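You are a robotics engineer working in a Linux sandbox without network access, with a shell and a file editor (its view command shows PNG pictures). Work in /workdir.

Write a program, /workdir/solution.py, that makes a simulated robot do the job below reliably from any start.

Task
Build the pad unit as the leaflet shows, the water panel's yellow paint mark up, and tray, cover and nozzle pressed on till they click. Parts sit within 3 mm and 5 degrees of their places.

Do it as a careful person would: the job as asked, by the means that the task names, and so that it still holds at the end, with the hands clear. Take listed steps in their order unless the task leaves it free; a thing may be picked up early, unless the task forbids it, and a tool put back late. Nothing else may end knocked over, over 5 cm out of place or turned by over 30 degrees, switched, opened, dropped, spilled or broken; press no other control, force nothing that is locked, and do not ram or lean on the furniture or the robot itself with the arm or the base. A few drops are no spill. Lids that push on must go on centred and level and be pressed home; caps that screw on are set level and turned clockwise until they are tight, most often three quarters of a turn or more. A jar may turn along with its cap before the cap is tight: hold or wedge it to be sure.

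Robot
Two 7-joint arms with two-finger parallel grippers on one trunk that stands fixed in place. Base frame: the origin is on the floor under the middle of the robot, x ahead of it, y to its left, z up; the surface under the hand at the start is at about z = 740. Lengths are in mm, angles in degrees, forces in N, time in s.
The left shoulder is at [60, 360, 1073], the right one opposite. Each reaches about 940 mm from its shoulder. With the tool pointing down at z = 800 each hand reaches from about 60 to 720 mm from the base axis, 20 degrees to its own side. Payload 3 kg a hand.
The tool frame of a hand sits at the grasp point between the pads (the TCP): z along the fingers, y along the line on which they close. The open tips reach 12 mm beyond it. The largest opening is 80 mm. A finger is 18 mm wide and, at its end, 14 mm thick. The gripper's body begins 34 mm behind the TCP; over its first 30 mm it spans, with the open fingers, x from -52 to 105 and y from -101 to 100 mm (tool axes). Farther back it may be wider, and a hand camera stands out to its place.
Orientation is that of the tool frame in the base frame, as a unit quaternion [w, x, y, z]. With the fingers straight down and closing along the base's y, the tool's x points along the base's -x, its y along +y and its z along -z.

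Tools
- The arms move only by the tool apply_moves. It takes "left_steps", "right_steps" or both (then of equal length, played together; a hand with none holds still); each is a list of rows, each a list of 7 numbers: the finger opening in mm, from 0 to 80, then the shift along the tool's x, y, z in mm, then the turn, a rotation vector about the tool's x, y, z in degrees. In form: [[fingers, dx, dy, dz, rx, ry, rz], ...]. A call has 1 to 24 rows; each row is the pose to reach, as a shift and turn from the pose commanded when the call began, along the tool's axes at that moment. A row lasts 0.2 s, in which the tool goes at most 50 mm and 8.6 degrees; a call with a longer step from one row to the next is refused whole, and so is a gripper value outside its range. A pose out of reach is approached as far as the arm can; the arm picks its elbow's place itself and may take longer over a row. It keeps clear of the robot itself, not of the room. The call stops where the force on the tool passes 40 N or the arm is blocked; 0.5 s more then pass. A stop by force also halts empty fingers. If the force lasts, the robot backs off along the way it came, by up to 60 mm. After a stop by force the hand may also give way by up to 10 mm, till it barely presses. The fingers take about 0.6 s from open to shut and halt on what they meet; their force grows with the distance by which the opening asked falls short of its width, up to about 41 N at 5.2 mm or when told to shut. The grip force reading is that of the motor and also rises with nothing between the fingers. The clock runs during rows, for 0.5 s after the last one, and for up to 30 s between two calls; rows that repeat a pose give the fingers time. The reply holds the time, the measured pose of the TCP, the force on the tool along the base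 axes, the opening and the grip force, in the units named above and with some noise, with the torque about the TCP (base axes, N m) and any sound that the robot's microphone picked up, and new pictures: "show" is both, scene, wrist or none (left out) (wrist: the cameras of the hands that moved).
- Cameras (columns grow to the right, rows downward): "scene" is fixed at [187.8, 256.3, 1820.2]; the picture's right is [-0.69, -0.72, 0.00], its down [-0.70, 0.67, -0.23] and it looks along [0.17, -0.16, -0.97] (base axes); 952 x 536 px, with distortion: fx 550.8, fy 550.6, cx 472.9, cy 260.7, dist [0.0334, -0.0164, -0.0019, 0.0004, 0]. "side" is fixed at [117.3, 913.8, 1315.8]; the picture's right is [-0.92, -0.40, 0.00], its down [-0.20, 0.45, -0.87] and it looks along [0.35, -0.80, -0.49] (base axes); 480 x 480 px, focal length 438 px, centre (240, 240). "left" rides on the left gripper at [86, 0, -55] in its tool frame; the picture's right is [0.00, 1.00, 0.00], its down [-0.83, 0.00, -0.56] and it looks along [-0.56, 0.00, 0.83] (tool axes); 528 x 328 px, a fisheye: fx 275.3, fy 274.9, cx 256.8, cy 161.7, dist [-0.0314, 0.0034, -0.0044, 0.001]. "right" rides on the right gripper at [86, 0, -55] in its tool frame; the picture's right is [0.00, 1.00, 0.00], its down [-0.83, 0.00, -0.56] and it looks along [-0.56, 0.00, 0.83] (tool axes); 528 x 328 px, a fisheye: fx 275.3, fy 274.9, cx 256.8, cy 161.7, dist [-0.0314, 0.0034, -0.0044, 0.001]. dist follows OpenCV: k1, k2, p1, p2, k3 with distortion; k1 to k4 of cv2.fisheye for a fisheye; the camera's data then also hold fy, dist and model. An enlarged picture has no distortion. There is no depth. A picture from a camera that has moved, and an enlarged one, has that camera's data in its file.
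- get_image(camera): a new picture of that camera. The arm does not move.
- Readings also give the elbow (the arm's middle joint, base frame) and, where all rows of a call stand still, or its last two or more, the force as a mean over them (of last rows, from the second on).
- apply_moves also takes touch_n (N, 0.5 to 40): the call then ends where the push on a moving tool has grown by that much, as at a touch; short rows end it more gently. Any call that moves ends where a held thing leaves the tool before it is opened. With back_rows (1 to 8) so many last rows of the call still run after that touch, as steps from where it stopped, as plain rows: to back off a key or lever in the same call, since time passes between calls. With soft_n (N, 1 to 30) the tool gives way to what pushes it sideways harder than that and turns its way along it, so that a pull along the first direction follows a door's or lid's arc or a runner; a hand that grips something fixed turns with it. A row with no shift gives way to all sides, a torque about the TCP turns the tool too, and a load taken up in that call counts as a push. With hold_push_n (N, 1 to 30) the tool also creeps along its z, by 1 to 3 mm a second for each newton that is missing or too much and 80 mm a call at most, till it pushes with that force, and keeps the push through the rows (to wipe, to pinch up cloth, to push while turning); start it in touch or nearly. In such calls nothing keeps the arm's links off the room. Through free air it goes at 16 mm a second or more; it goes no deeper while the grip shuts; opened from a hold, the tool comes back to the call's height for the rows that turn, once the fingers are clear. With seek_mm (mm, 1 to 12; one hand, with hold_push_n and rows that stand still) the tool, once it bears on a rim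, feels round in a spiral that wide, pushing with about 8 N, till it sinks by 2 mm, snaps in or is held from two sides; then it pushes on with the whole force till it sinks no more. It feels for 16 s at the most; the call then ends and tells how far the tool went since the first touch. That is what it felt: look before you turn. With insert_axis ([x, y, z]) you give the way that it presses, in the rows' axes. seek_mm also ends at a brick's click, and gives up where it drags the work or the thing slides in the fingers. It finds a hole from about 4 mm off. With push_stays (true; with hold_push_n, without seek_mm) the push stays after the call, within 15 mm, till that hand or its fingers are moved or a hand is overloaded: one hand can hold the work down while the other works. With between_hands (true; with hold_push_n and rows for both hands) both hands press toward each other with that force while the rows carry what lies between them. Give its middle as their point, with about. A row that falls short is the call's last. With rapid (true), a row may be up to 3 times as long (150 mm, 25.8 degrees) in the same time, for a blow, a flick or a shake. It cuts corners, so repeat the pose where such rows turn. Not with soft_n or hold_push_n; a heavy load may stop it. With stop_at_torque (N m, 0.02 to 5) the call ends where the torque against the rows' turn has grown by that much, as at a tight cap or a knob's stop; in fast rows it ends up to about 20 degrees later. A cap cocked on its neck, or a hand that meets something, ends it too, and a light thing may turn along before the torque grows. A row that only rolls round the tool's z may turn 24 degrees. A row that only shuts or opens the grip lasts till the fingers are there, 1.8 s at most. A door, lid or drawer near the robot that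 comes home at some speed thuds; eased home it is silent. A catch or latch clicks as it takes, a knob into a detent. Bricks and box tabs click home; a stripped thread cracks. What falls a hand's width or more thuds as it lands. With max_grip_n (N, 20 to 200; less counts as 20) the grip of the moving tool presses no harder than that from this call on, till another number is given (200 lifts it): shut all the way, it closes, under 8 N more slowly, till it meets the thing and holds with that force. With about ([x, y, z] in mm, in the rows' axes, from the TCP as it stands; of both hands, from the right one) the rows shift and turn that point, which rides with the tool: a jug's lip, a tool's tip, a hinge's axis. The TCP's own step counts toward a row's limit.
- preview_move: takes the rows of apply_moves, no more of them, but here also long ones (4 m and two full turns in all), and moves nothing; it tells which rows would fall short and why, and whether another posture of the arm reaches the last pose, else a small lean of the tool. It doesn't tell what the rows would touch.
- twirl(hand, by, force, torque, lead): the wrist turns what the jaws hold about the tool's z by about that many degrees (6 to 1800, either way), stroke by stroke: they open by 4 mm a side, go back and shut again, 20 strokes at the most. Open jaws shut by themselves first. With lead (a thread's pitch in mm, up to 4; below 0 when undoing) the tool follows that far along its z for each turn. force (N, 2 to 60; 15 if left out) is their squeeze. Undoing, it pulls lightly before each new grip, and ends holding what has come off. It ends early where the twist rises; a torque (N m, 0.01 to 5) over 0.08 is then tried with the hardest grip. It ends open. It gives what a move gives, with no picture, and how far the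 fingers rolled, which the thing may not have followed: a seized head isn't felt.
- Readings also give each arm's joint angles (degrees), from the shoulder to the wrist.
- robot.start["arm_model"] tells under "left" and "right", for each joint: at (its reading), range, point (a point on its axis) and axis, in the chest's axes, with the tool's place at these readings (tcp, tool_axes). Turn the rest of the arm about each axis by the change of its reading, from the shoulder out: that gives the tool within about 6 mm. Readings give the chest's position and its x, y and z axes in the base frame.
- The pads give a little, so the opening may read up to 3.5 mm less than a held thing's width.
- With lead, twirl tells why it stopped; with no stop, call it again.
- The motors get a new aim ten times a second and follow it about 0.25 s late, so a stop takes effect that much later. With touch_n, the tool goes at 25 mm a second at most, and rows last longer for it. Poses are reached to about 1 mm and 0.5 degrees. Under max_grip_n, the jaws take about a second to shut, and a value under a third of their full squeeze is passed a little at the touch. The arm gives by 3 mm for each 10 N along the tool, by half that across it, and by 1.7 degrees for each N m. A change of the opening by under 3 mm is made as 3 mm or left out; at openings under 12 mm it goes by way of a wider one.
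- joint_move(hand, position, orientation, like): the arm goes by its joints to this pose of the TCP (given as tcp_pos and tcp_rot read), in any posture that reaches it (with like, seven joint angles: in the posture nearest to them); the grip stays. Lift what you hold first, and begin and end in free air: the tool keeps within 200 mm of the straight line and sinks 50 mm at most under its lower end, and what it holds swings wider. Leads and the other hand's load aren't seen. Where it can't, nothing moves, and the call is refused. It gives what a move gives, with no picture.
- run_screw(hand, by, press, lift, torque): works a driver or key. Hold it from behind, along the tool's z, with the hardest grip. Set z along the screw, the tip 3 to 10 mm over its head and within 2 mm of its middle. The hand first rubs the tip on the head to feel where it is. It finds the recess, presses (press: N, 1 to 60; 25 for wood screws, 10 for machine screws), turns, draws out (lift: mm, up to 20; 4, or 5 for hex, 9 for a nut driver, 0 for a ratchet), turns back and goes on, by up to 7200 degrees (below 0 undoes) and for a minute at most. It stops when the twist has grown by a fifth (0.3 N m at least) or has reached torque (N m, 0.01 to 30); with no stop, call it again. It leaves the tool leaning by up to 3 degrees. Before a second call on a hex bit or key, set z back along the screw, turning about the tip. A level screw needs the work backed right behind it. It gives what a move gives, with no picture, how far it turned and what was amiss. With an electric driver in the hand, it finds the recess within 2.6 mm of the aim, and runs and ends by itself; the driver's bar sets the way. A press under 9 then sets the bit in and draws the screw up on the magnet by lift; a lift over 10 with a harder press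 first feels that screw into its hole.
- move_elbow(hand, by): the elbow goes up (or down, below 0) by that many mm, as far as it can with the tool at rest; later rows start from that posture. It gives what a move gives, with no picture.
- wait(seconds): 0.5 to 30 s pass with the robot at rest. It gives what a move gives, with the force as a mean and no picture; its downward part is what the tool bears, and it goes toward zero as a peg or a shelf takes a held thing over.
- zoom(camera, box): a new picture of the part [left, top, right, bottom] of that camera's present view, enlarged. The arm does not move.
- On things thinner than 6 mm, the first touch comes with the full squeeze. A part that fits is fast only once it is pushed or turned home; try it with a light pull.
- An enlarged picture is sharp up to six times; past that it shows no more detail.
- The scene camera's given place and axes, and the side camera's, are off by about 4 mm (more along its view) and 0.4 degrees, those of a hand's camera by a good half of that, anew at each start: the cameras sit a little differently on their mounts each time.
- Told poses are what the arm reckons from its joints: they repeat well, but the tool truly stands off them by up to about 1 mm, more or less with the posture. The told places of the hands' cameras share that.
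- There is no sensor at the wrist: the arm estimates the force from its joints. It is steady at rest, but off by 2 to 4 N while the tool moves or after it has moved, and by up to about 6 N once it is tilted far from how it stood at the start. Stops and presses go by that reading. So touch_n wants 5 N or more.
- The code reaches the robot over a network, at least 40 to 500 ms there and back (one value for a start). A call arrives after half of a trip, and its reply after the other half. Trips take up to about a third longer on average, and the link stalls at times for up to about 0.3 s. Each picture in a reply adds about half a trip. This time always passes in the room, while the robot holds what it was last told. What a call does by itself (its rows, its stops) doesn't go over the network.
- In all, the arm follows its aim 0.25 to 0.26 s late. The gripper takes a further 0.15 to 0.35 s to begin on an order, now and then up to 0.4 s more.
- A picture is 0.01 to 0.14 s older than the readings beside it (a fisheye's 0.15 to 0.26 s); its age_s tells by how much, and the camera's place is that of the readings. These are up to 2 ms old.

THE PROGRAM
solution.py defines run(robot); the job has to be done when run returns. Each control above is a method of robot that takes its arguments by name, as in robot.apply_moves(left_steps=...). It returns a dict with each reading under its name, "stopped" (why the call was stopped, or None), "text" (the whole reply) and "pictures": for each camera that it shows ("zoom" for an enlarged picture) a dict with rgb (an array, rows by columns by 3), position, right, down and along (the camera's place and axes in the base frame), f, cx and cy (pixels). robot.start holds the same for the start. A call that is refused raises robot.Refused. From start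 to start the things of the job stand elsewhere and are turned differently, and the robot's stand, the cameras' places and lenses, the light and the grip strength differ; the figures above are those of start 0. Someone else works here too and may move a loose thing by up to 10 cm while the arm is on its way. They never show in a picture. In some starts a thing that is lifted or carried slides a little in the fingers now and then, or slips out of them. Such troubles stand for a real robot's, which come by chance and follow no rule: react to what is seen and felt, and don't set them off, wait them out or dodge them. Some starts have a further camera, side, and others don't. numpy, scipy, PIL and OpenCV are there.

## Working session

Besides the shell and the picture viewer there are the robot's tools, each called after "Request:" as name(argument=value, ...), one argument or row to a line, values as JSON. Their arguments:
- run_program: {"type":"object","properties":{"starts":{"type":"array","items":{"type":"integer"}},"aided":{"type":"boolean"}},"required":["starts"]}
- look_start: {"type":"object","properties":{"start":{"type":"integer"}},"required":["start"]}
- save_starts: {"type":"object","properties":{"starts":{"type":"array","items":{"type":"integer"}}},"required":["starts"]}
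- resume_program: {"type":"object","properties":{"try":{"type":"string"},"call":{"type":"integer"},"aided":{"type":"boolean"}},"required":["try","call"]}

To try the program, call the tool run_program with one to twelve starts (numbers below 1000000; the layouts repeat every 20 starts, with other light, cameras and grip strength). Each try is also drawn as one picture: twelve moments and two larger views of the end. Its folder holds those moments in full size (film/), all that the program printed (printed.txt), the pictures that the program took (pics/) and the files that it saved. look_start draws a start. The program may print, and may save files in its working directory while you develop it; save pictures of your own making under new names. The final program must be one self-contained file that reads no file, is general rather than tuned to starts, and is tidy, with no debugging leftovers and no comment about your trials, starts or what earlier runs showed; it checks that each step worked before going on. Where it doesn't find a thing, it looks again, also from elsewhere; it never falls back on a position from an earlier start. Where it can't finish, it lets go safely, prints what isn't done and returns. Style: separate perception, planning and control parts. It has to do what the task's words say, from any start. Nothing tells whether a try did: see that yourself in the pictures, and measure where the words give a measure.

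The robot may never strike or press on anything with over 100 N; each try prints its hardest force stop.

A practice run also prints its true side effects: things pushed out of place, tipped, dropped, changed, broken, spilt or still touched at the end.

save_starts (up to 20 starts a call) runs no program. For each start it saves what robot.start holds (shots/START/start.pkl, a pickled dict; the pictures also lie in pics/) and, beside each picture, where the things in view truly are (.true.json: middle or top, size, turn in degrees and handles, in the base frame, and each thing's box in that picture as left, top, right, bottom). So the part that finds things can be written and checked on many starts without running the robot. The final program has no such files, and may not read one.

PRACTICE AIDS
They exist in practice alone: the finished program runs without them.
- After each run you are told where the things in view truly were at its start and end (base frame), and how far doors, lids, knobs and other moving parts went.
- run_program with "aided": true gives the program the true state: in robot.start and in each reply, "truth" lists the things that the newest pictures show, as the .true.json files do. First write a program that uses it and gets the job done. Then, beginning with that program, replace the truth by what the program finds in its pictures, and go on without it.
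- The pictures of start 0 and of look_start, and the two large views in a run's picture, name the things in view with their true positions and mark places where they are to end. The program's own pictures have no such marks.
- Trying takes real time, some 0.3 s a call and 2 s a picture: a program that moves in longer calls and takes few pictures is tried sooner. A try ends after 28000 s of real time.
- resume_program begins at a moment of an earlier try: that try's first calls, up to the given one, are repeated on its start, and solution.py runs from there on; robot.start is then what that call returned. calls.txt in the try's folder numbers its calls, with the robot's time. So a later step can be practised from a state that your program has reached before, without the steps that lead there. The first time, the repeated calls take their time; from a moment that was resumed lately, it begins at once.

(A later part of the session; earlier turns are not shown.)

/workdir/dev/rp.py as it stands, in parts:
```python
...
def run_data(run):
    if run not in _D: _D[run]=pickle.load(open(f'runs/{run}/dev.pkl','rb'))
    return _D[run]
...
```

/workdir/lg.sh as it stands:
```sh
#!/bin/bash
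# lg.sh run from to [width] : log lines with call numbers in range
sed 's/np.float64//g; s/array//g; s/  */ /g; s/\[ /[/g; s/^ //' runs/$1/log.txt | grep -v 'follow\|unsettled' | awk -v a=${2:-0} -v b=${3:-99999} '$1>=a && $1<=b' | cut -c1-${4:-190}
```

```bash
cd /workdir && export OMP_NUM_THREADS=1 && cat > /tmp/a.py <<'E'
exec(open('/workdir/dev/rp.py').read())
D=run_data('021_start27')
for n,name,args,r in D['calls']:
    if r['stopped']: print(n,r['stopped'])
E
python /tmp/a.py | head -4; ./lg.sh 021_start20 317 540 150 | grep -v "track\|ends" | head -40
```

```text
101 stopped in row 11 (left hand): the force on the tool changed by as much as was asked; the commanded pose now lies on the row's line, as far along as the tool got
191 stopped in row 1 (left hand): the force on the tool changed by as much as was asked; the commanded pose now lies on the row's line, as far along as the tool got
341 stopped in row 16 (left hand): the force on the tool changed by as much as was asked; the commanded pose now lies on the row's line, as far along as the tool got
426 stopped in row 19 (right hand): the force on the tool changed by as much as was asked; the commanded pose now lies on the row's line, as far along as the tool got
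331 412 #68 identify s nozzle 0.37(0.43, 0.31, 17) d4.1/5.7 T-B[-56. -790.4 -0. ] y-156.0 t90
331 412 distinction 0.265
331 412 #69 identify s nozzle 0.29(0.36, 0.22, 18) d9.3/3.9 T-B[-56.7 -795.8 -0. ] y-156.0 t90
331 412 distinction 0.002
332 412 #70 identify s nozzle 0.35(0.37, 0.33, 14) d3.0/9.0 T-B[-48.9 -798.6 -0. ] y-156.0 t90
332 412 distinction 0.079
332 412 #71 identify s nozzle 0.23(0.26, 0.2, 15) d2.4/6.0 T-B[-48.6 -797.2 -0. ] y-156.0 t90
332 412 distinction 0.611
333 412 #72 identify s nozzle 0.33(0.34, 0.32, 15) d2.0/10.5 T-B[-48.7 -800.2 0. ] y-156.0 t90
333 412 distinction 0.400
333 412 #73 identify s nozzle 0.35(0.35, 0.34, 15) d2.4/1.6 T-B[-49.5 -798. -0. ] y-156.0 t90
333 412 distinction 0.569
333 412 plan panel ('left', '5.0', ([0., -106., 60., -69., -69., -69.]), 69, ([62., 20., 0., 92., -0., 67., 63.]), ([493., 73., 1075.]))
338 422 moved by 4.5
351 441 moved by 0.7
356 450 grip left panel 40.8 36.1 [0.4 0.8 -0.3]
367 463 views right 65 [([77, -133, 182], 21.9, 23.5), ([-186, -156, 290], 22.7, 23.7), ([-33, -189, 228], 22.2, 24.1)]
372 468 > panel off [4.8 -40. 304. -0.2 -0.6 -0.4] doubt [1.53 1.31 1.49] ('slid', ([-1.3, 0.1, -0.6, -0.4, 0.6, -0.2]))
380 478 > panel off [3.6 -32.9 275.5 0.2 0. 0. ] doubt [1.42 1.14 1.47] ('slid', ([-1.4, 0. , -0.5, -0.3, 0.6, -0.1]))
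391 490 > panel off [4.9 -30.6 255.1 -0.3 -0.2 -0.2] doubt [1.47 1.27 1.46] ('slid', ([-1. , 0.1, -0.5, -0.3, 0.4, -0.3]))
405 511 > panel off [1.3 -7.7 114.3 2.1 0.1 0.1] doubt [1.08 0.76 1.28] ('slid', ([-2.9, 0.2, 2. , -0.1, 2.3, -0.3]))
413 520 > panel off [2.2 -10.8 114.3 2.1 0.2 -0.1] doubt [1.08 0.91 1.37] ('slid', ([-3.6, 0.3, 2.4, 0. , 4.8, -0.3]))
422 528 > panel off [2.8 -10.1 115.3 2.6 0.1 0.2] doubt [1.04 0.77 1.34] ('slid', ([-4.8, 0.4, 2.9, 0.1, 7.3, -0.3]))
422 528 TROUBLE the panel could not be lined up
427 538 views right 62 [([-186, -156, 290], 22.5, 23.5), ([-33, -189, 228], 22.2, 24.1), ([96, -166, 228], 22.5, 24.3)]
433 544 > panel off [6.7 -39.5 312.2 1.1 0.5 0.4] doubt [2.04 1.69 1.49] ('slid', ([-1.3, 0.2, -0.8, 0.3, 6.1, 0.2]))
442 554 > panel off [7.9 -31.2 275.1 0.1 -0.5 -0.4] doubt [2.05 1.8 1.46] ('slid', ([-1.5, 0.2, -0. , 0.1, 6. , -0.1]))
455 569 > panel off [5.2 -29.3 256.1 0.1 -0.4 0.2] doubt [2.07 1.85 1.37] ('slid', ([-0.7, 0.1, -0. , 0. , 5.8, -0.4]))
469 590 > panel off [3. -12.8 111. -0.2 -0.2 0. ] doubt [1.67 1.22 1.44] ('slid', ([0.4, 0.2, 0.8, -0.1, 5.7, -0.7]))
473 597 second panel ('right', '3.3', ([0., 0., 113., 127., 127., 0.]), 65, ([41., 6., 0., 83., 6., 87., -49.]), None)
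478 601 > panel off [2.1 -12.6 111.3 0.7 -0.1 0. ] doubt [2.67 2.04 1.69] ('slid', ([-1.2, 0.2, 0.9, -0.2, 6.4, -0.8]))
490 622 grip right panel 41.0 35.8 [0.1 0. 0. ]
495 627 > panel off [2.9 -15.7 111.4 0.2 0.1 0.5] doubt [3.31 1.78 2.13] ('slid', ([-2.3, -0.4, -0.5, 0.1, -0.8, -0.3]))
504 639 > panel off [1.3 -1.7 23.9 0.1 0.3 -0. ] doubt [3.64 6.86 4.38] ('slid', ([-0.7, -0.2, -0.1, 0.4, -0.8, -0.3]))
513 647 > panel off [0.6 -4.4 24.3 0.9 -0.2 -0.1] doubt [4.07 7.31 4.16] ('slid', ([0.2, -0.1, -0.1, 0.4, -0.9, -0.2]))
521 656 > panel off [1.9 -1.9 24.8 0.2 -0.1 -0.5] doubt [4.58 8.95 5.2 ] ('slid', ([0.2, -0. , -0.3, 0.5, -1. , -0.2]))
526 665 down False [-1.3 1.3 -5.2] False [1.3 3.7 1.1]
529 666 > panel off [-0.7 2.4 -5. -0.1 0.2 0. ] doubt [5.12 11.98 7.61] ('slid', ([0.2, -0. , -0.2, 0.5, -1.2, -0.2]))
535 672 > FINAL False panel off [-2.1 -9.7 -3.6 -3.2 0.6 0.7] doubt [4. 2.37 2.91]
```

```bash
cd /workdir && ls && wc -l src/*.py dev/*.py && cat build.sh && cat src/00_head.py src/10_geometry.py src/25_robot.py
```

```text
__pycache__
build.sh
dev
last.sh
lg.sh
log.txt
pics
runs
shots
solution.py
src
start0
tl.sh
v
    28 src/00_head.py
   158 src/10_geometry.py
   106 src/25_robot.py
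    68 src/28_outline.py
    96 src/29_shapes.py
   159 src/30_kit.py
   134 src/38_world.py
   230 src/42_fit.py
   106 src/44_search.py
   200 src/46_eyes.py
   230 src/50_planning.py
   178 src/60_control.py
   282 src/70_job.py
    41 dev/devtail.py
    16 dev/e1.py
    21 dev/e2.py
    17 dev/e3.py
    33 dev/e4.py
    12 dev/e5.py
    23 dev/e6.py
    45 dev/fake.py
    16 dev/k1.py
    42 dev/kin.py
    27 dev/m1.py
    19 dev/m2.py
    14 dev/mont.py
     9 dev/p1.py
    27 dev/p2.py
    30 dev/p3.py
    36 dev/p4.py
    66 dev/pl.py
    11 dev/rect.py
    24 dev/rp.py
    12 dev/sf.py
    11 dev/sheet.py
    47 dev/stub_eyes.py
    18 dev/t_dbg.py
    23 dev/t_links.py
    13 dev/t_null.py
    17 dev/t_plan.py
    15 dev/t_tight.py
    52 dev/tomo.py
    67 dev/xlib.py
  2779 total
#!/bin/bash
# build.sh stub|dev|final
cd /workdir
case $1 in
 stub) cat src/[0-3]* dev/stub_eyes.py src/50* src/60* src/70* dev/devtail.py > solution.py;;
 dev) cat src/*.py dev/devtail.py > solution.py;;
 final) cat src/*.py | grep -v '#D$' > solution.py;;
esac
python -m py_compile solution.py && wc -l solution.py
"""Builds the pad unit in the leaflet's order: strainer, frame, water panel, tray, cover, nozzle.

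The file holds, in this order: geometry, the models of the kit and the robot, perception,
planning, control, and the steps of the job.
"""

import heapq
import itertools
from dataclasses import dataclass, field, replace

import cv2
import numpy as np
from scipy import ndimage
from scipy.spatial.transform import Rotation


class Trouble(Exception):
    """Something did not go as it should; the step is begun afresh."""


class Slip(Trouble):
    """A part has slipped out of the fingers."""


class Refusal(Trouble):
    """A move cannot be made, and nothing has been touched."""


# ==================================================================================================
# Geometry. Poses are 4 x 4 matrices, lengths are in mm and angles in degrees.
# ==================================================================================================

X, Y, Z = np.eye(3)


def unit(v):
    v = np.asarray(v, float)
    return v / np.maximum(np.linalg.norm(v, axis=-1, keepdims=True), 1e-9)


def pose(position=(0, 0, 0), rotation=np.eye(3)):
    T = np.eye(4)
    T[:3, :3], T[:3, 3] = rotation, position
    return T


def shift(x=0.0, y=0.0, z=0.0):
    return pose((x, y, z))


def turn(axis, angle):
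    return pose(rotation=Rotation.from_rotvec(unit(axis) * np.radians(angle)).as_matrix())


def axes(z, y):
    """The turn that has this z axis, and its y axis as near to y as can be."""
    z = unit(z)
    y = unit(y - z * np.dot(y, z))
    return pose(rotation=np.column_stack([np.cross(y, z), y, z]))


def inv(T):
    return pose(-T[:3, :3].T @ T[:3, 3], T[:3, :3].T)


def apply(T, points):
    return np.asarray(points, float) @ T[:3, :3].T + T[:3, 3]


def twist(T):
    """The shift and the rotation vector of a pose, as six numbers."""
    return np.r_[T[:3, 3], Rotation.from_matrix(T[:3, :3]).as_rotvec(degrees=True)]


def from_twist(v):
    return pose(v[:3], Rotation.from_rotvec(v[3:], degrees=True).as_matrix())


def apart(A, B):
    """The distance and the angle between two poses."""
    v = twist(inv(A) @ B)
    return np.linalg.norm(v[:3]), np.linalg.norm(v[3:])


def between(A, B, fraction):
    return A @ from_twist(twist(inv(A) @ B) * fraction)


def angle_between(a, b):
    return np.degrees(np.arccos(np.clip(unit(a) @ unit(b), -1, 1)))


def direction(heading, elevation=0.0):
    h, e = np.radians([heading, elevation])
    return np.array([np.cos(h) * np.cos(e), np.sin(h) * np.cos(e), np.sin(e)])


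def span(limits):
    """A pair of limits; a single number stands for minus and plus that."""
    return np.array(sorted(limits) if np.ndim(limits) else (-limits, limits), float)


class Solids:
    """A set of boxes, each given by the pose of its middle and half its three lengths."""

    def __init__(self, poses=(), half=()):
        self.poses = np.reshape(poses, (-1, 4, 4))
        self.half = np.reshape(half, (-1, 3))

    def __add__(self, other):
        return Solids(np.r_[self.poses, other.poses], np.r_[self.half, other.half])

    def at(self, T):
        return Solids(T @ self.poses, self.half)

    def mirrored(self, *normals):
        """These boxes together with their mirror images."""
        solids = self
        for normal in normals:
            flip = pose(rotation=np.eye(3) - 2 * np.outer(normal, normal))
            solids = solids + Solids(flip @ solids.poses @ flip, solids.half)
        return solids

    def grown(self, by):
        return Solids(self.poses, self.half + by)

    @property
    def corners(self):
        signs = np.array(list(itertools.product((-1, 1), repeat=3)))
        return np.concatenate([apply(T, signs * half) for T, half in zip(self.poses, self.half)])

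    @property
    def middle(self):
        """A level frame at the middle of the boxes."""
        return pose((self.corners.min(0) + self.corners.max(0)) / 2)

    def _local(self, points):
        """The points' coordinates in each box's axes, by axis, box and point."""
        ways = self.poses[:, :3, :3].transpose(2, 0, 1)
        return ways @ points.T - (ways * self.poses[:, :3, 3]).sum(2, keepdims=True)

    def distances(self, points):
        """How far each point (columns) lies outside each box (rows)."""
        out = np.abs(self._local(points)) - self.half.T[..., None]
        return np.sqrt((np.maximum(out, 0) ** 2).sum(0)) + np.minimum(out.max(0), 0)

    def clearance(self, moving, poses, enough):
        """The gap to the moving boxes at each of their poses, by separating axes, up to `enough`."""
        if len(poses) > 200:
            return np.concatenate([self.clearance(moving, poses[i:i + 200], enough) for i in range(0, len(poses), 200)])
        placed = (np.asarray(poses)[:, None] @ moving.poses).reshape(-1, 4, 4)
        half = np.tile(moving.half, (len(poses), 1))
        a, b = np.nonzero(self.distances(placed[:, :3, 3]) - np.linalg.norm(half, axis=1) < enough)
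        own, other = self.poses[a, :3, :3].swapaxes(1, 2), placed[b, :3, :3].swapaxes(1, 2)
        offset = placed[b, :3, 3] - self.poses[a, :3, 3]
        crossed = np.cross(own[:, :, None], other[:, None]).reshape(-1, 9, 3) + 1e-7 * own[:, :1]
        ways = unit(np.concatenate([own, other, crossed, offset[:, None]], 1))
        gaps = (np.abs(ways @ offset[..., None])
                - np.abs(ways @ own.swapaxes(1, 2)) @ self.half[a, :, None]
                - np.abs(ways @ other.swapaxes(1, 2)) @ half[b, :, None]).max((1, 2))
        least = np.full(len(poses), float(enough))
        np.minimum.at(least, b // len(moving.half), gaps)
        return least

    def hide(self, eye, points, skin=0.7):
        """Which of these points lie behind or inside a box, seen from the eye."""
        start = self._local(eye[None])
        way = self._local(points) - start
        way[np.abs(way) < 1e-9] = 1e-9
        half = np.maximum(self.half - skin, 0.1).T[..., None]
        a, b = (-half - start) / way, (half - start) / way
        enter, leave = np.minimum(a, b).max(0), np.maximum(a, b).min(0)
        return ((enter < leave) & (enter > 0) & (enter < 1)).any(0)


def box(x, y, z):
    limits = np.array([span(x), span(y), span(z)])
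    return Solids(pose(limits.mean(1)), (limits[:, 1] - limits[:, 0]) / 2)


def cylinder(radius, z):
    """An upright cylinder, as four boxes that make up an octagon."""
    bar = box(0.96 * radius, 0.4 * radius, z)
    return sum((bar.at(turn(Z, angle)) for angle in (45, 90, 135)), bar)


# ==================================================================================================
# The model of the robot
# ==================================================================================================

DOWN = axes(-Z, Y)
CAMERA_MOUNT = shift(86, 0, -55) @ axes((-0.5628, 0, 0.8266), np.array([-0.8266, 0, -0.5628]))
FINGER_TIP = 12.0
GRIPPER_BODY = (box(22, 102, (-150, -34)) + box(33, 40, (-108, -70)) + cylinder(46, (-150, -108))
                + box((-53, -30), 17, (-80, -43))
                + box((75, 110), 13, (-81, -46)) + box((30, 80), 6, (-112, -66)))
ROBOT_STAND = (box((-250, 200), 520, (0, 745)) + box((-250, -80), 80, (0, 2000))
               + box((-90, 150), (260, 460), (740, 1130)).mirrored(Y))


def gripper_solids(opening):
    finger = box(9, (0, 14), (-8, FINGER_TIP)) + box(10, (3, 20), (-21, -8)) + box(11, (6, 26), (-34, -21))
    return GRIPPER_BODY + finger.at(shift(y=opening / 2)).mirrored(Y)


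def closing_solids(opening):
    """The gripper, with the room that its fingers sweep as they close."""
    return gripper_solids(opening) + box(9, opening / 2, (-8, FINGER_TIP))


class Arm:
    """The kinematics of one arm. Each method works on many postures at once."""

    EASY = np.array([0, 0, 0, 115, 0, 70, 0.0])
    RADII = np.array([70, 70, 70, 85, 60, 60, 50, 40, 42, 54, 54, 50, 48, 48, 48.0])

    def __init__(self, start, name):
        model = start["arm_model"][name]
        chest = pose(start["chest position"], np.array(start["chest axes"]).T)
        self.at = np.array(model["at"])
        self.low, self.high = np.array(model["range"]).T
        self.points = apply(chest, model["point"])
        self.axes = unit(model["axis"]) @ chest[:3, :3].T
        self.tool = chest @ pose(model["tcp"]) @ axes(model["tool_axes"][2], np.array(model["tool_axes"][1]))
        self.cross = np.cross(np.eye(3)[None], self.axes[:, None])
        self.middle = np.r_[self.EASY[:6], (self.low[6] + self.high[6]) / 2]

    def forward(self, q):
        """The tool's pose, and a point on each joint's axis with that axis."""
        angle = np.radians(q - self.at)[..., None, None]
        turns = np.eye(3) + np.sin(angle) * self.cross + (1 - np.cos(angle)) * (self.cross @ self.cross)
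        links = np.tile(np.eye(4), (len(q), 7, 1, 1))
        links[..., :3, :3] = turns
        links[..., :3, 3] = self.points - (turns @ self.points[..., None])[..., 0]
        for joint in range(1, 7):
            links[:, joint] = links[:, joint - 1] @ links[:, joint]
        points = (links[..., :3, :3] @ self.points[..., None])[..., 0] + links[..., :3, 3]
        return links[:, 6] @ self.tool, points, (links[..., :3, :3] @ self.axes[..., None])[..., 0]

    def margin(self, q):
        """How far the joints are from their limits; a stretched elbow counts as one."""
        return np.minimum(np.minimum(q - self.low, self.high - q).min(1), q[:, 3] - 35)

    def strain(self, q):
        """How contorted the postures are."""
        return (((q - self.middle) / [150, 90, 70, 120, 110, 70, 170]) ** 2).sum(1)

    def solve(self, targets, seeds, rounds=12, easy=False):
        """Postures that reach the targets, and their margins (-90 where there is none).

        They are the nearest to the seeds, as the robot finds them on a straight move, or, if
        `easy`, those with the elbow on top."""
        q = np.array(np.broadcast_to(seeds, (len(targets), 7)), float)
        for left in range(rounds, -1, -1):
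            tool, points, ways = self.forward(q)
            turns = targets[:, :3, :3] @ tool[:, :3, :3].swapaxes(1, 2)
            error = np.c_[(targets - tool)[:, :3, 3] / 300, Rotation.from_matrix(turns).as_rotvec()]
            if not left:
                break
            J = np.concatenate([np.cross(ways, tool[:, None, :3, 3] - points) / 300, ways], 2).swapaxes(1, 2)
            inverse = np.linalg.solve(J @ J.swapaxes(1, 2) + 5e-4 * np.eye(6), J).swapaxes(1, 2)
            pull = np.zeros_like(q)
            if easy and left > 6:
                pull[:, 2] = -0.7 * np.radians(q[:, 2])
            step = np.degrees(pull + (inverse @ (error[..., None] - J @ pull[..., None]))[..., 0])
            q += step * np.minimum(1, 20 / np.abs(step).max(1, keepdims=True).clip(1e-9))
            if easy:
                q[:, 6] = (q[:, 6] - self.middle[6] + 180) % 360 - 180 + self.middle[6]
            q[:, :6] = q[:, :6].clip(self.low[:6], self.high[:6])
        return q, np.where(np.linalg.norm(error, axis=1) < 0.003, self.margin(q), -90.0)

    def swivelled(self, q, angle):
        """The postures with the elbow swung round the line from the shoulder to the wrist."""
        points, sense = self.forward(q)[1], np.sign(self.axes[0, 2])
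        swing = Rotation.from_rotvec(unit(points[:, 4] - points[:, 1]) * angle, degrees=True)
        shoulder = Rotation.from_euler("ZYZ", q[:, :3] * [sense, 1, sense], degrees=True)
        one = (swing * shoulder).as_euler("ZYZ", degrees=True) * [sense, 1, sense]
        other = (one * [1, -1, 1] + [360, 180, 360]) % 360 - 180
        return np.c_[np.where(np.abs(one[:, 2:]) < 90, one, other), q[:, 3:]]

    def balls(self, q):
        """The middles of the balls, of sizes RADII, that cover the arm's links."""
        tool, points, ways = self.forward(q)
        shoulder, elbow, wrist = points[:, 1], points[:, 3], points[:, 4]
        along = ways[:, 4] * np.sign((ways[:, 4] * (wrist - elbow)).sum(1, keepdims=True))
        upper = [shoulder + (points[:, 2] - shoulder) * share for share in (0, 0.35, 0.7)]
        lower = [wrist - along * back - ways[:, 5] * aside
                 for back, aside in ((330, 0), (260, 0), (200, 40), (140, 70), (70, 80), (0, 70), (0, 15), (0, -15))]
        head = [tool[:, :3, 3] - tool[:, :3, 2] * back for back in (155, 200, 245)]
        return np.stack(upper + [elbow] + lower + head, 1)
```

```bash
cd /workdir && cat src/28_outline.py src/29_shapes.py src/30_kit.py
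```

```text
# ==================================================================================================
# Outlines: the edges by which a thing is known in a picture, cut into short pieces
# ==================================================================================================

PIECE_POINTS = 12
ALONG_PIECE = np.linspace(0.05, 0.95, PIECE_POINTS)


def straight(a, b, longest=18.0):
    """A straight edge, as an array by piece, point and coordinate."""
    a, b = np.array(a, float), np.array(b, float)
    count = int(np.ceil(np.linalg.norm(b - a) / longest))
    return a + (b - a) * ((np.arange(count)[:, None] + ALONG_PIECE) / count)[..., None]


def chain(*corners):
    return [straight(a, b) for a, b in zip(corners, corners[1:])]


def circle(radius, z, y=0.0, count=10):
    angle = 2 * np.pi * (np.arange(count)[:, None] + ALONG_PIECE) / count
    return np.stack([radius * np.cos(angle), y + radius * np.sin(angle), z + 0 * angle], 2)


def mirrored(edges, *normals):
    for normal in normals:
        edges = edges + [edge * (1 - 2 * normal) for edge in edges]
    return edges


def bar(section, along):
    """A rounded, convex bar, given by points round one end and the way to the other end."""
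    return np.array([section, np.add(section, along)], float)


def barrel(radius, low, high, top_radius=None):
    return np.array([circle(r, z, count=4).reshape(-1, 3) for r, z in ((radius, low), (top_radius or radius, high))])


def colour(light=9, warm=9, green=9, rough=9):
    """Limits of how much lighter, warmer and greener than the board's wood a thing is, and how patterned."""
    return np.array([span(limits) for limits in (light, warm, green, rough)])


@dataclass
class Outline:
    body: Solids          # what blocks the view
    edges: list
    bars: list = ()       # rounded stretches, whose edges depend on the view
    colour: np.ndarray = None
    tone: int = 0         # whether it is darker (-1) or lighter (1) than what is usually behind it
    ragged: bool = False  # known by its pattern, not by sharp edges
    token: tuple = ()     # lines across what tells its ends apart, and the tint that changes along them
    reversible: bool = False      # the same end for end, but for that token

    def pieces(self, eye):
        """All pieces as seen from a point in the thing's own axes, and the edge that each is on."""
        edges = list(self.edges)
        for first, last in self.bars:
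            along = unit((last - first).mean(0))
            across = unit(np.cross(along, first.mean(0) - eye))
            depth = (first - eye) @ np.cross(across, along)
            bearing = (first - eye) @ across / depth.clip(1e-3)
            for n in (bearing.argmin(), bearing.argmax()) if depth.min() > 0 else ():
                edges.append(straight(first[n], last[n], np.clip(np.linalg.norm(last[n] - first[n]) / 3, 6, 18)))
        return np.concatenate(edges), np.repeat(np.arange(len(edges)), [len(edge) for edge in edges])


LIGHT, WARM = 0, 1
BLACK = colour((-9, -0.25), (-0.85, -0.2))


def board_outline():
    return Outline(box(*BOARD_SIZE, (-1, 0)), [], colour=colour(warm=0.22))


def pads_outline(opening):
    corners = np.array([(8.4, 0, 8.8), (8.6, 9.8, 8.8), (10.75, 8.8, -6.5), (-6.5, 7.65, -7.9), (-7.9, -0.15, -7)])
    corners[:, 1] += opening / 2
    edges = mirrored([straight(a, b, 5) for a, b in zip(corners, corners[1:])], Y)
    return Outline(box(6, (opening / 2, opening / 2 + 7), (-5, 8)).mirrored(Y), edges)


def base_outline():
    post = (box(36, (110, 145.3), (5, 45)) + box(36, (137, 145.3), (45, 101))
            + box((29.7, 36), (122, 145.3), (45, 101)).mirrored(X)
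            + box(36, (142, 145.3), (101, 105)) + box((33.5, 36), (122, 145.3), (101, 105)).mirrored(X))
    pan = box(49, 157, (0, 6)) + box((47.2, 50), 156, (0, 35)).mirrored(X) + box(46, (157.2, 160), (0, 35)).mirrored(Y)
    along = (chain((35.9, 145.4, 35), (35.9, 145.4, 104.6), (35.8, 122, 104.6), (35.8, 122, 45.2), (35.7, 110, 45.2),
                   (35.7, 110, 6))
             + chain((29.7, 137, 45), (29.7, 122, 45), (29.7, 122, 100.5), (29.7, 137, 100.5), (29.7, 137, 45))
             + [straight((x, 0, z), (x, 148, z)) for x, z in ((49.7, 35.1), (47.2, 35), (50, 2.2))])
    across = [straight((-x, y, z), (x, y, z)) for x, y, z in (
        (36, 145.4, 104.7), (29.7, 137.1, 99.8), (29.7, 137.3, 45.3), (36, 110, 45), (36, 110, 6), (38, 159.8, 35))]
    drain = [circle(23.7, 15), circle(19.7, 13.8), circle(10.8, 6)]
    return Outline(pan + post.mirrored(Y), mirrored(along, X, Y) + mirrored(across, Y) + drain)


def strainer_outline():
    rings = [circle(18.8, 23.4), circle(15.6, 23.8), circle(18.1, 0.4)]
    return Outline(cylinder(18.6, (0, 24)), rings, [barrel(18.6, 2, 22.5, 19.1)], colour(warm=(-9, -0.83)))


def frame_outline():
    leg = (box((25.5, 28), (120.7, 133.4), (0, 284.7)).mirrored(X) + box(25.5, (128, 130), (0, 288))
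           + box(13, (130, 133), (0, 288)))
    trough = (box((24, 26), 121, (0, 22.7)) + box((26, 28), 121, (3, 13))).mirrored(X) + box(24, 128, (0, 2))
    body = leg.mirrored(Y) + trough + box(19, 70, (-2.5, 0)) + box(19, 35, (-5.5, 0)) + cylinder(7.7, (-18.8, 0))
    flange = [(25.2, 120.7, 0), (26.2, 120.8, 0), (27.1, 121.6, 0), (28, 124, 0), (28.3, 127, 0), (27.7, 130.4, 0), (26.3, 133.4, 0),
              (25.4, 133.4, 0)]
    wall = [(24.5, 0, 22.7), (25.8, 0, 22.7), (28.2, 0, 11), (28.3, 0, 7), (27.2, 0, 3.5), (25, 0, 1), (21, 0, 0)]
    ends = (chain((26, 120.7, 284.7), (26.3, 133.4, 284.7)) + chain((24, 128.3, 288.3), (0, 134.1, 288.3))
            + chain((26.3, 122, 0), (26.3, 133.4, 0)) + chain((18.4, 100, -0.9), (18.4, 8, -7.2)))
    apex = [straight((0, 134.3, 0), (0, 134.3, 288))]
    return Outline(body, mirrored(ends, X, Y) + mirrored(apex, Y) + [circle(8.1, -18.7, count=6)],
                   mirrored([bar(flange, 284.7 * Z), bar(wall, 120.5 * Y)], X, Y) + [barrel(8.1, -18.5, -8)],
                   BLACK, tone=-1)


def panel_outline():
    x, y, z = 20.5, 126.5, 123
    edges = (mirrored([straight((x, y, -z), (x, y, z), 36)], X, Y) + mirrored([straight((x, -y, z), (x, y, z), 36)], X, Z)
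             + mirrored([straight((-x, y, z), (x, y, z), 45)], Y, Z))
    return Outline(box(x, y, z), edges, (), colour(warm=(-0.6, -0.18), rough=(0.45, 9)), ragged=True,
                   token=([straight((side, -45, z - 5), (side, 45, z - 5), 99)[0] for side in (-x, 0, x)], WARM),
                   reversible=True)


def tray_outline():
    tubes = np.arange(-2.5, 3) * 37.7
    body = (box((20.5, 22), 126.6, (-38.5, 0)).mirrored(X) + box((20.5, 22), 120.3, (-50, -38)).mirrored(X)
            + box(20.5, (125.2, 126.6), (-27, 0)).mirrored(Y) + box(20.5, 125.5, (-26.8, -24.8))
            + box((-35, -22), 112, (-1.8, 0)) + box((22, 35), (3.5, 112), (-1.8, 0)).mirrored(Y)
            + box(16.3, (126.6, 131), (-2.6, -0.8)).mirrored(Y))
    body = sum((box(7, (y - 7, y + 7), (-25, -15.5)) for y in tubes), body)
    corner = (chain((22, 112, -0.3), (22, 126.6, -0.3), (22.5, 126.8, -38.5), (22.5, 120.2, -38.5), (22.7, 120.2, -49.7),
                    (22.7, 0, -49.7))
              + chain((20.6, 0, -0.2), (20.6, 125, -0.2)) + chain((20.5, 0, -24.8), (20.5, 125, -24.8)))
    end = [straight((-x, y, z), (x, y, z)) for x, y, z in ((20.5, 125.3, -24.9), (20.5, 125.4, -0.4), (22, 126.8, -27))]
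    lips = [bar([(35.05, 4, -0.6), (34.6, 4, 0), (35, 4, -1.6), (28, 4, -0.9)], 108 * Y),
            bar([(22, 112.1, -0.3), (22, 112.1, -1.6), (22, 100, -0.9)], 13 * X)]
    tab = bar([(-16.3, 131, -0.9), (-16.3, 131, -2.5), (-16.3, 128.5, -1.7)], 32.6 * X)
    notch = mirrored([straight((23, 3.3, -0.3), (35, 3.3, -0.3))], Y)
    edges = mirrored(corner, X, Y) + mirrored(end, Y) + notch + [circle(8.5, -24.7, y, 6) for y in tubes]
    return Outline(body, edges, mirrored(lips, X, Y) + mirrored([tab], Y), BLACK, tone=-1,
                   token=([straight((x, -9, 0), (x, 9, 0))[0] for x in (27, 29, 31)], LIGHT), reversible=True)


def cover_outline():
    body = box(23.1, 126.6, (-20, -17)) + box((18, 20), 110, (-27, -20)).mirrored(X) + cylinder(13.7, (-17.2, 0))
    plate = (mirrored([straight((23.1, -122, z), (23.1, 122, z)) for z in (-17.2, -19.7)], X)
             + mirrored([straight((-18, 126.6, z), (18, 126.6, z)) for z in (-17.2, -19.7)], Y))
    rings = [circle(13.5, -0.7), circle(7.3, -0.1), circle(5.75, -2.3, count=8), circle(13.9, -17.2)]
    return Outline(body, plate + rings, [barrel(13.9, -16.5, -1.5, 13.7)], colour((0.3, 9), (-0.7, -0.25)), tone=1)


def nozzle_outline():
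    body = cylinder(5.5, (-16, 0)) + cylinder(10.8, (0, 12)) + cylinder(8.5, (12, 26)) + cylinder(7.3, (26, 30))
    rings = [circle(radius, z, count=6) for radius, z in ((4.3, -15.9), (10.3, 0), (10.5, 12), (8.2, 25.8), (7.15, 30))]
    nut = bar([11.5 * direction(angle) + 0.8 * Z for angle in range(30, 360, 60)], 10.4 * Z)
    return Outline(body, rings, [barrel(5.4, -14.5, -0.5), nut, barrel(8.4, 12.5, 25.5), barrel(7.3, 26.5, 29.5)],
                   colour(warm=(0.1, 9), green=(0.075, 9)), token=([straight((0, 0, 18), (0, 0, 31))[0]], WARM))


# ==================================================================================================
# The model of the kit. Each part's own axes are those that it has in the finished unit: z up,
# y along the base, x to the base's far side.
# ==================================================================================================

BOARD_TOP = 752.0
BASE_ON_BOARD = shift(60, -45)
BOARD_SIZE = np.array([170.0, 420.0])
BOARD_FIXTURES = (box(52, (21, 34), (0, 30)).mirrored(Y).at(shift(0, -360))
                  + cylinder(12.5, (0, 18)).at(shift(-20, -265))
                  + box((30, 62), (135, 172), (0, 12)).mirrored(X, Y).at(BASE_ON_BOARD))
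# The bench, and the room beyond the board's edges, which is left to whatever stands there.
KEEP_OUT = (box((-250, 900), 1200, (-100, -12)) + box((190, 900), 1200, (0, 265))
            + box((460, 900), 1200, (0, 1200)) + box((30, 900), (-1200, -432), (0, 145)))


@dataclass
class Grasp:
    tool: np.ndarray      # the tool's pose in the part's axes
    width: float
    opening: float
    cost: float = 0.0
    aside: float = 0.0    # the wide open hand stands off by this, and one finger draws the part in
    exact: bool = True    # if not, the part may turn as the fingers close, and end up narrower

    def stance(self, taking):
        """The tool's pose in the part's axes and the opening, on taking the part or leaving it."""
        if taking and self.aside:
            return self.tool @ shift(y=self.aside), 80
        return self.tool, self.opening


@dataclass(eq=False)
class Part:
    name: str
    solids: Solids
    outline: Outline
    rests: tuple = (pose(),)      # how it may lie on the board, the usual way first
    seat: np.ndarray = field(default_factory=pose)      # its place in the base's axes
    turns: tuple = (0,)           # the turns about z that leave it the same
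    foot: tuple = (0, 0, 0)       # a corner with which it enters the unit
    depth: float = 0.0            # how far above its seat it first meets the unit
    clicks: bool = False
    grasps: list = ()             # to mount it
    spare_grasps: list = ()       # only to move it to where there is more room
    second_grasps: list = ()      # for the other hand, where one cannot take it all the way
    pushes: list = ()             # to press it home with the fingertips

    @property
    def feet(self):
        return np.array([(x, y, 1) for x in (-1, 1) for y in (-1, 1)]) * self.foot


def nearest_turn(part, T, other):
    """Of the poses that look the same as T, the one nearest to the other."""
    return max((T @ turn(Z, angle) for angle in part.turns), key=lambda same: np.sum(same[:3, :3] * other[:3, :3]))


def alike(part, T, other, distance, angle):
    return bool(np.less(apart(nearest_turn(part, T, other), other), (distance, angle)).all())


def grasp_family(point, approach, closing, width, play, tilts=(0,), cost=0.0, flipped=0.0):
    """Grasps at a point, tilted about the closing line; `flipped` prices the camera's other side."""
    straight = pose(point) @ axes(approach, closing)
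    return [Grasp(straight @ turn(Y, tilt) @ turn(Z, flip), width, min(width + 2 * play, 80),
                  cost + abs(tilt) / 15 + extra)
            for tilt in tilts for flip, extra in ((0, 0), (180, flipped)) if extra is not None]


def base_part():
    pan = box(50, 160, (0, 6)) + box((47, 50), 160, (0, 35)).mirrored(X) + box(50, (157, 160), (0, 35)).mirrored(Y)
    post = (box(36, (110, 145.5), (0, 45)) + box(36, (137, 145.5), (0, 105))
            + box((29.7, 36), (122, 145.5), (0, 105)).mirrored(X))
    return Part("base", pan + post.mirrored(Y), base_outline(), turns=(0, 180))


def strainer_part():
    tilts = (0, -12, 12, -20, 20, -28, 28)
    grasps = [grasp for aside, play in ((0, 8), (0, 4), (-4, 4), (4, 4))
              for grasp in grasp_family((aside, 0, 24), -Z, Y, 38, play, tilts, abs(aside) / 3 + (8 - play) / 4, None)]
    spare = []
    for forward in (0, -2, 2):
        spare += grasp_family((2 * forward, 0, 24), -Z, Y, 38, 4, range(-45, 46, 5), abs(forward) / 3, None)
        for side in (-1, 1):
            by_wall = grasp_family((forward, 16 * side, 23), -Z, Y, 5, 3, range(-25, 26, 5), 1 + abs(forward) / 3, None)
            spare += by_wall + [replace(grasp, aside=31 * side, cost=grasp.cost + 1) for grasp in by_wall]
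    spare = [replace(grasp, exact=False) for grasp in spare]
    rests = (pose(), shift(12, 0, 19) @ axes(-X, Y), shift(z=24) @ turn(Y, 180))
    return Part("strainer", cylinder(19, (0, 24)), strainer_outline(), rests, shift(z=6), tuple(range(0, 360, 10)),
                depth=9, grasps=grasps, spare_grasps=spare)


def frame_part():
    leg = box(28.5, (129, 134.5), (0, 288)) + box((25.5, 28.5), (120.7, 133.4), (0, 285)).mirrored(X)
    solids = leg.mirrored(Y) + box(28.5, 133, (0, 22.7)) + box(19, 70, (-6, 0)) + box(8, 8, (-19, 0))
    grasps = [grasp for side in (-1, 1)
              for grasp in grasp_family((-23, side * 127.5, 112), X, -Y, 12.3, 14, (0, -15, 15), flipped=1.0)]
    return Part("frame", solids, frame_outline(), (shift(-134, 0, 28.4) @ turn(Y, 90),), shift(z=46), foot=(28, 133, 0),
                depth=59, grasps=grasps, spare_grasps=grasps)


def panel_part():
    grasps = grasp_family((0, -106.5, 60), Y, X, 41, 14, flipped=2.0)
    second = [grasp for along in (0, -35, 35, -70, 70)
              for grasp in grasp_family((0, along, 113), -Z, X, 41, 12, (0, -12, 12, -22, 22), cost=abs(along) / 35)]
    return Part("panel", box(20.5, 126.5, 123), panel_outline(), (shift(z=126.5) @ axes(-X, -Z),), shift(z=186),
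                (0, 180), (20, 126, -123), depth=272, grasps=grasps, second_grasps=second)


def tray_part():
    solids = box(22.3, 127, (-50, 0)) + box(35.5, 113, (-2, 0)) + box(16.5, 132, (-2, 0))
    across = [grasp for along in (-20, 20) for grasp in grasp_family((0, along, 1), -Z, X, 70.5, 5, (0, -12, 12))]
    by_wall = [grasp for side, along in itertools.product((-28, 28), (-20, 20))
               for grasp in grasp_family((side, along, 1), -Z, X, 15, 4, (0, -12, 12))]
    return Part("tray", solids, tray_outline(), (shift(z=50),), shift(z=338), foot=(22, 120, -50), depth=47, clicks=True,
                grasps=across, spare_grasps=by_wall, pushes=grasp_family((0, 18, FINGER_TIP), -Z, X, 44, 0, (0, -12, 12)))


def cover_part():
    solids = box(23, 127, (-20, -17)) + box(20, 112, (-27, -20)) + cylinder(13.8, (-17, 0))
    grasps = [grasp for angle in (0, 90, 45, -45)
              for grasp in grasp_family((0, 0, -1), -Z, direction(angle), 27, 9, (0, -12, 12), cost=abs(angle) / 60)]
    pushes = [grasp for angle in (0, 90)
              for grasp in grasp_family((0, 0, FINGER_TIP), -Z, direction(angle), 0, 0, (0, -12, 12))]
    return Part("cover", solids, cover_outline(), (shift(z=27),), shift(z=358), (0, 180), (20, 110, -27), depth=8,
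                clicks=True, grasps=grasps, spare_grasps=grasps, pushes=pushes)


def nozzle_part():
    solids = cylinder(5.4, (-16, 0)) + cylinder(11, (0, 12)) + cylinder(8.4, (12, 30))
    grasps = [grasp for (tilt, height), play in itertools.product(((0, 3), (12, 4.5), (22, 5.5)), (7, 3.5))
              for grasp in grasp_family((height, 0, 22), -X, Y, 16.5, play, (-tilt,), (7 - play) / 4, flipped=3.0)]
    slants = [(np.array([0, np.cos(a), np.sin(a)]), max(22.0, 46 * abs(np.sin(a)) + 14 * abs(np.cos(a))))
              for a in np.radians([0, -15, 15, -30, 30, -45, 45, -75, 75, 90])]
    spare = [grasp for (closing, width), tilt, forward, height
             in itertools.product(slants, range(-50, 51, 5), (0, -4, 4), (3, 6))
             for grasp in grasp_family((height + min(abs(tilt) / 8, 2), 0, 7) + forward * np.cross(X, closing), -X,
                                       closing, round(width), 4, (tilt,),
                                       3 * abs(closing[1] * closing[2]) + (abs(forward) + height - 3) / 6)]
    spare = [replace(grasp, exact=False) for grasp in spare]
    pushes = [grasp for angle in (0, 90)
              for grasp in grasp_family((0, 0, 30 + FINGER_TIP), -Z, direction(angle), 0, 0, (0, -12, 12))]
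    return Part("nozzle", solids, nozzle_outline(), (shift(7, 0, 10) @ axes(-X, Y),), shift(z=358),
                tuple(range(0, 360, 60)), (0, 0, -16), depth=16, clicks=True, grasps=grasps, spare_grasps=spare, pushes=pushes)


BOARD = Part("board", box(*BOARD_SIZE, (-12, 0)), board_outline(), turns=(0, 180))
BASE, STRAINER, FRAME, PANEL = base_part(), strainer_part(), frame_part(), panel_part()
TRAY, COVER, NOZZLE = tray_part(), cover_part(), nozzle_part()
ORDER = (STRAINER, FRAME, PANEL, TRAY, COVER, NOZZLE)
SUPPORT = {STRAINER: BASE, FRAME: BASE, PANEL: FRAME, TRAY: FRAME, COVER: TRAY, NOZZLE: COVER}


def bearers_of(part):
    """The parts by which a part's seat is known."""
    return [SUPPORT[part], *([SUPPORT[SUPPORT[part]]] if SUPPORT[part] in SUPPORT else [])]
```

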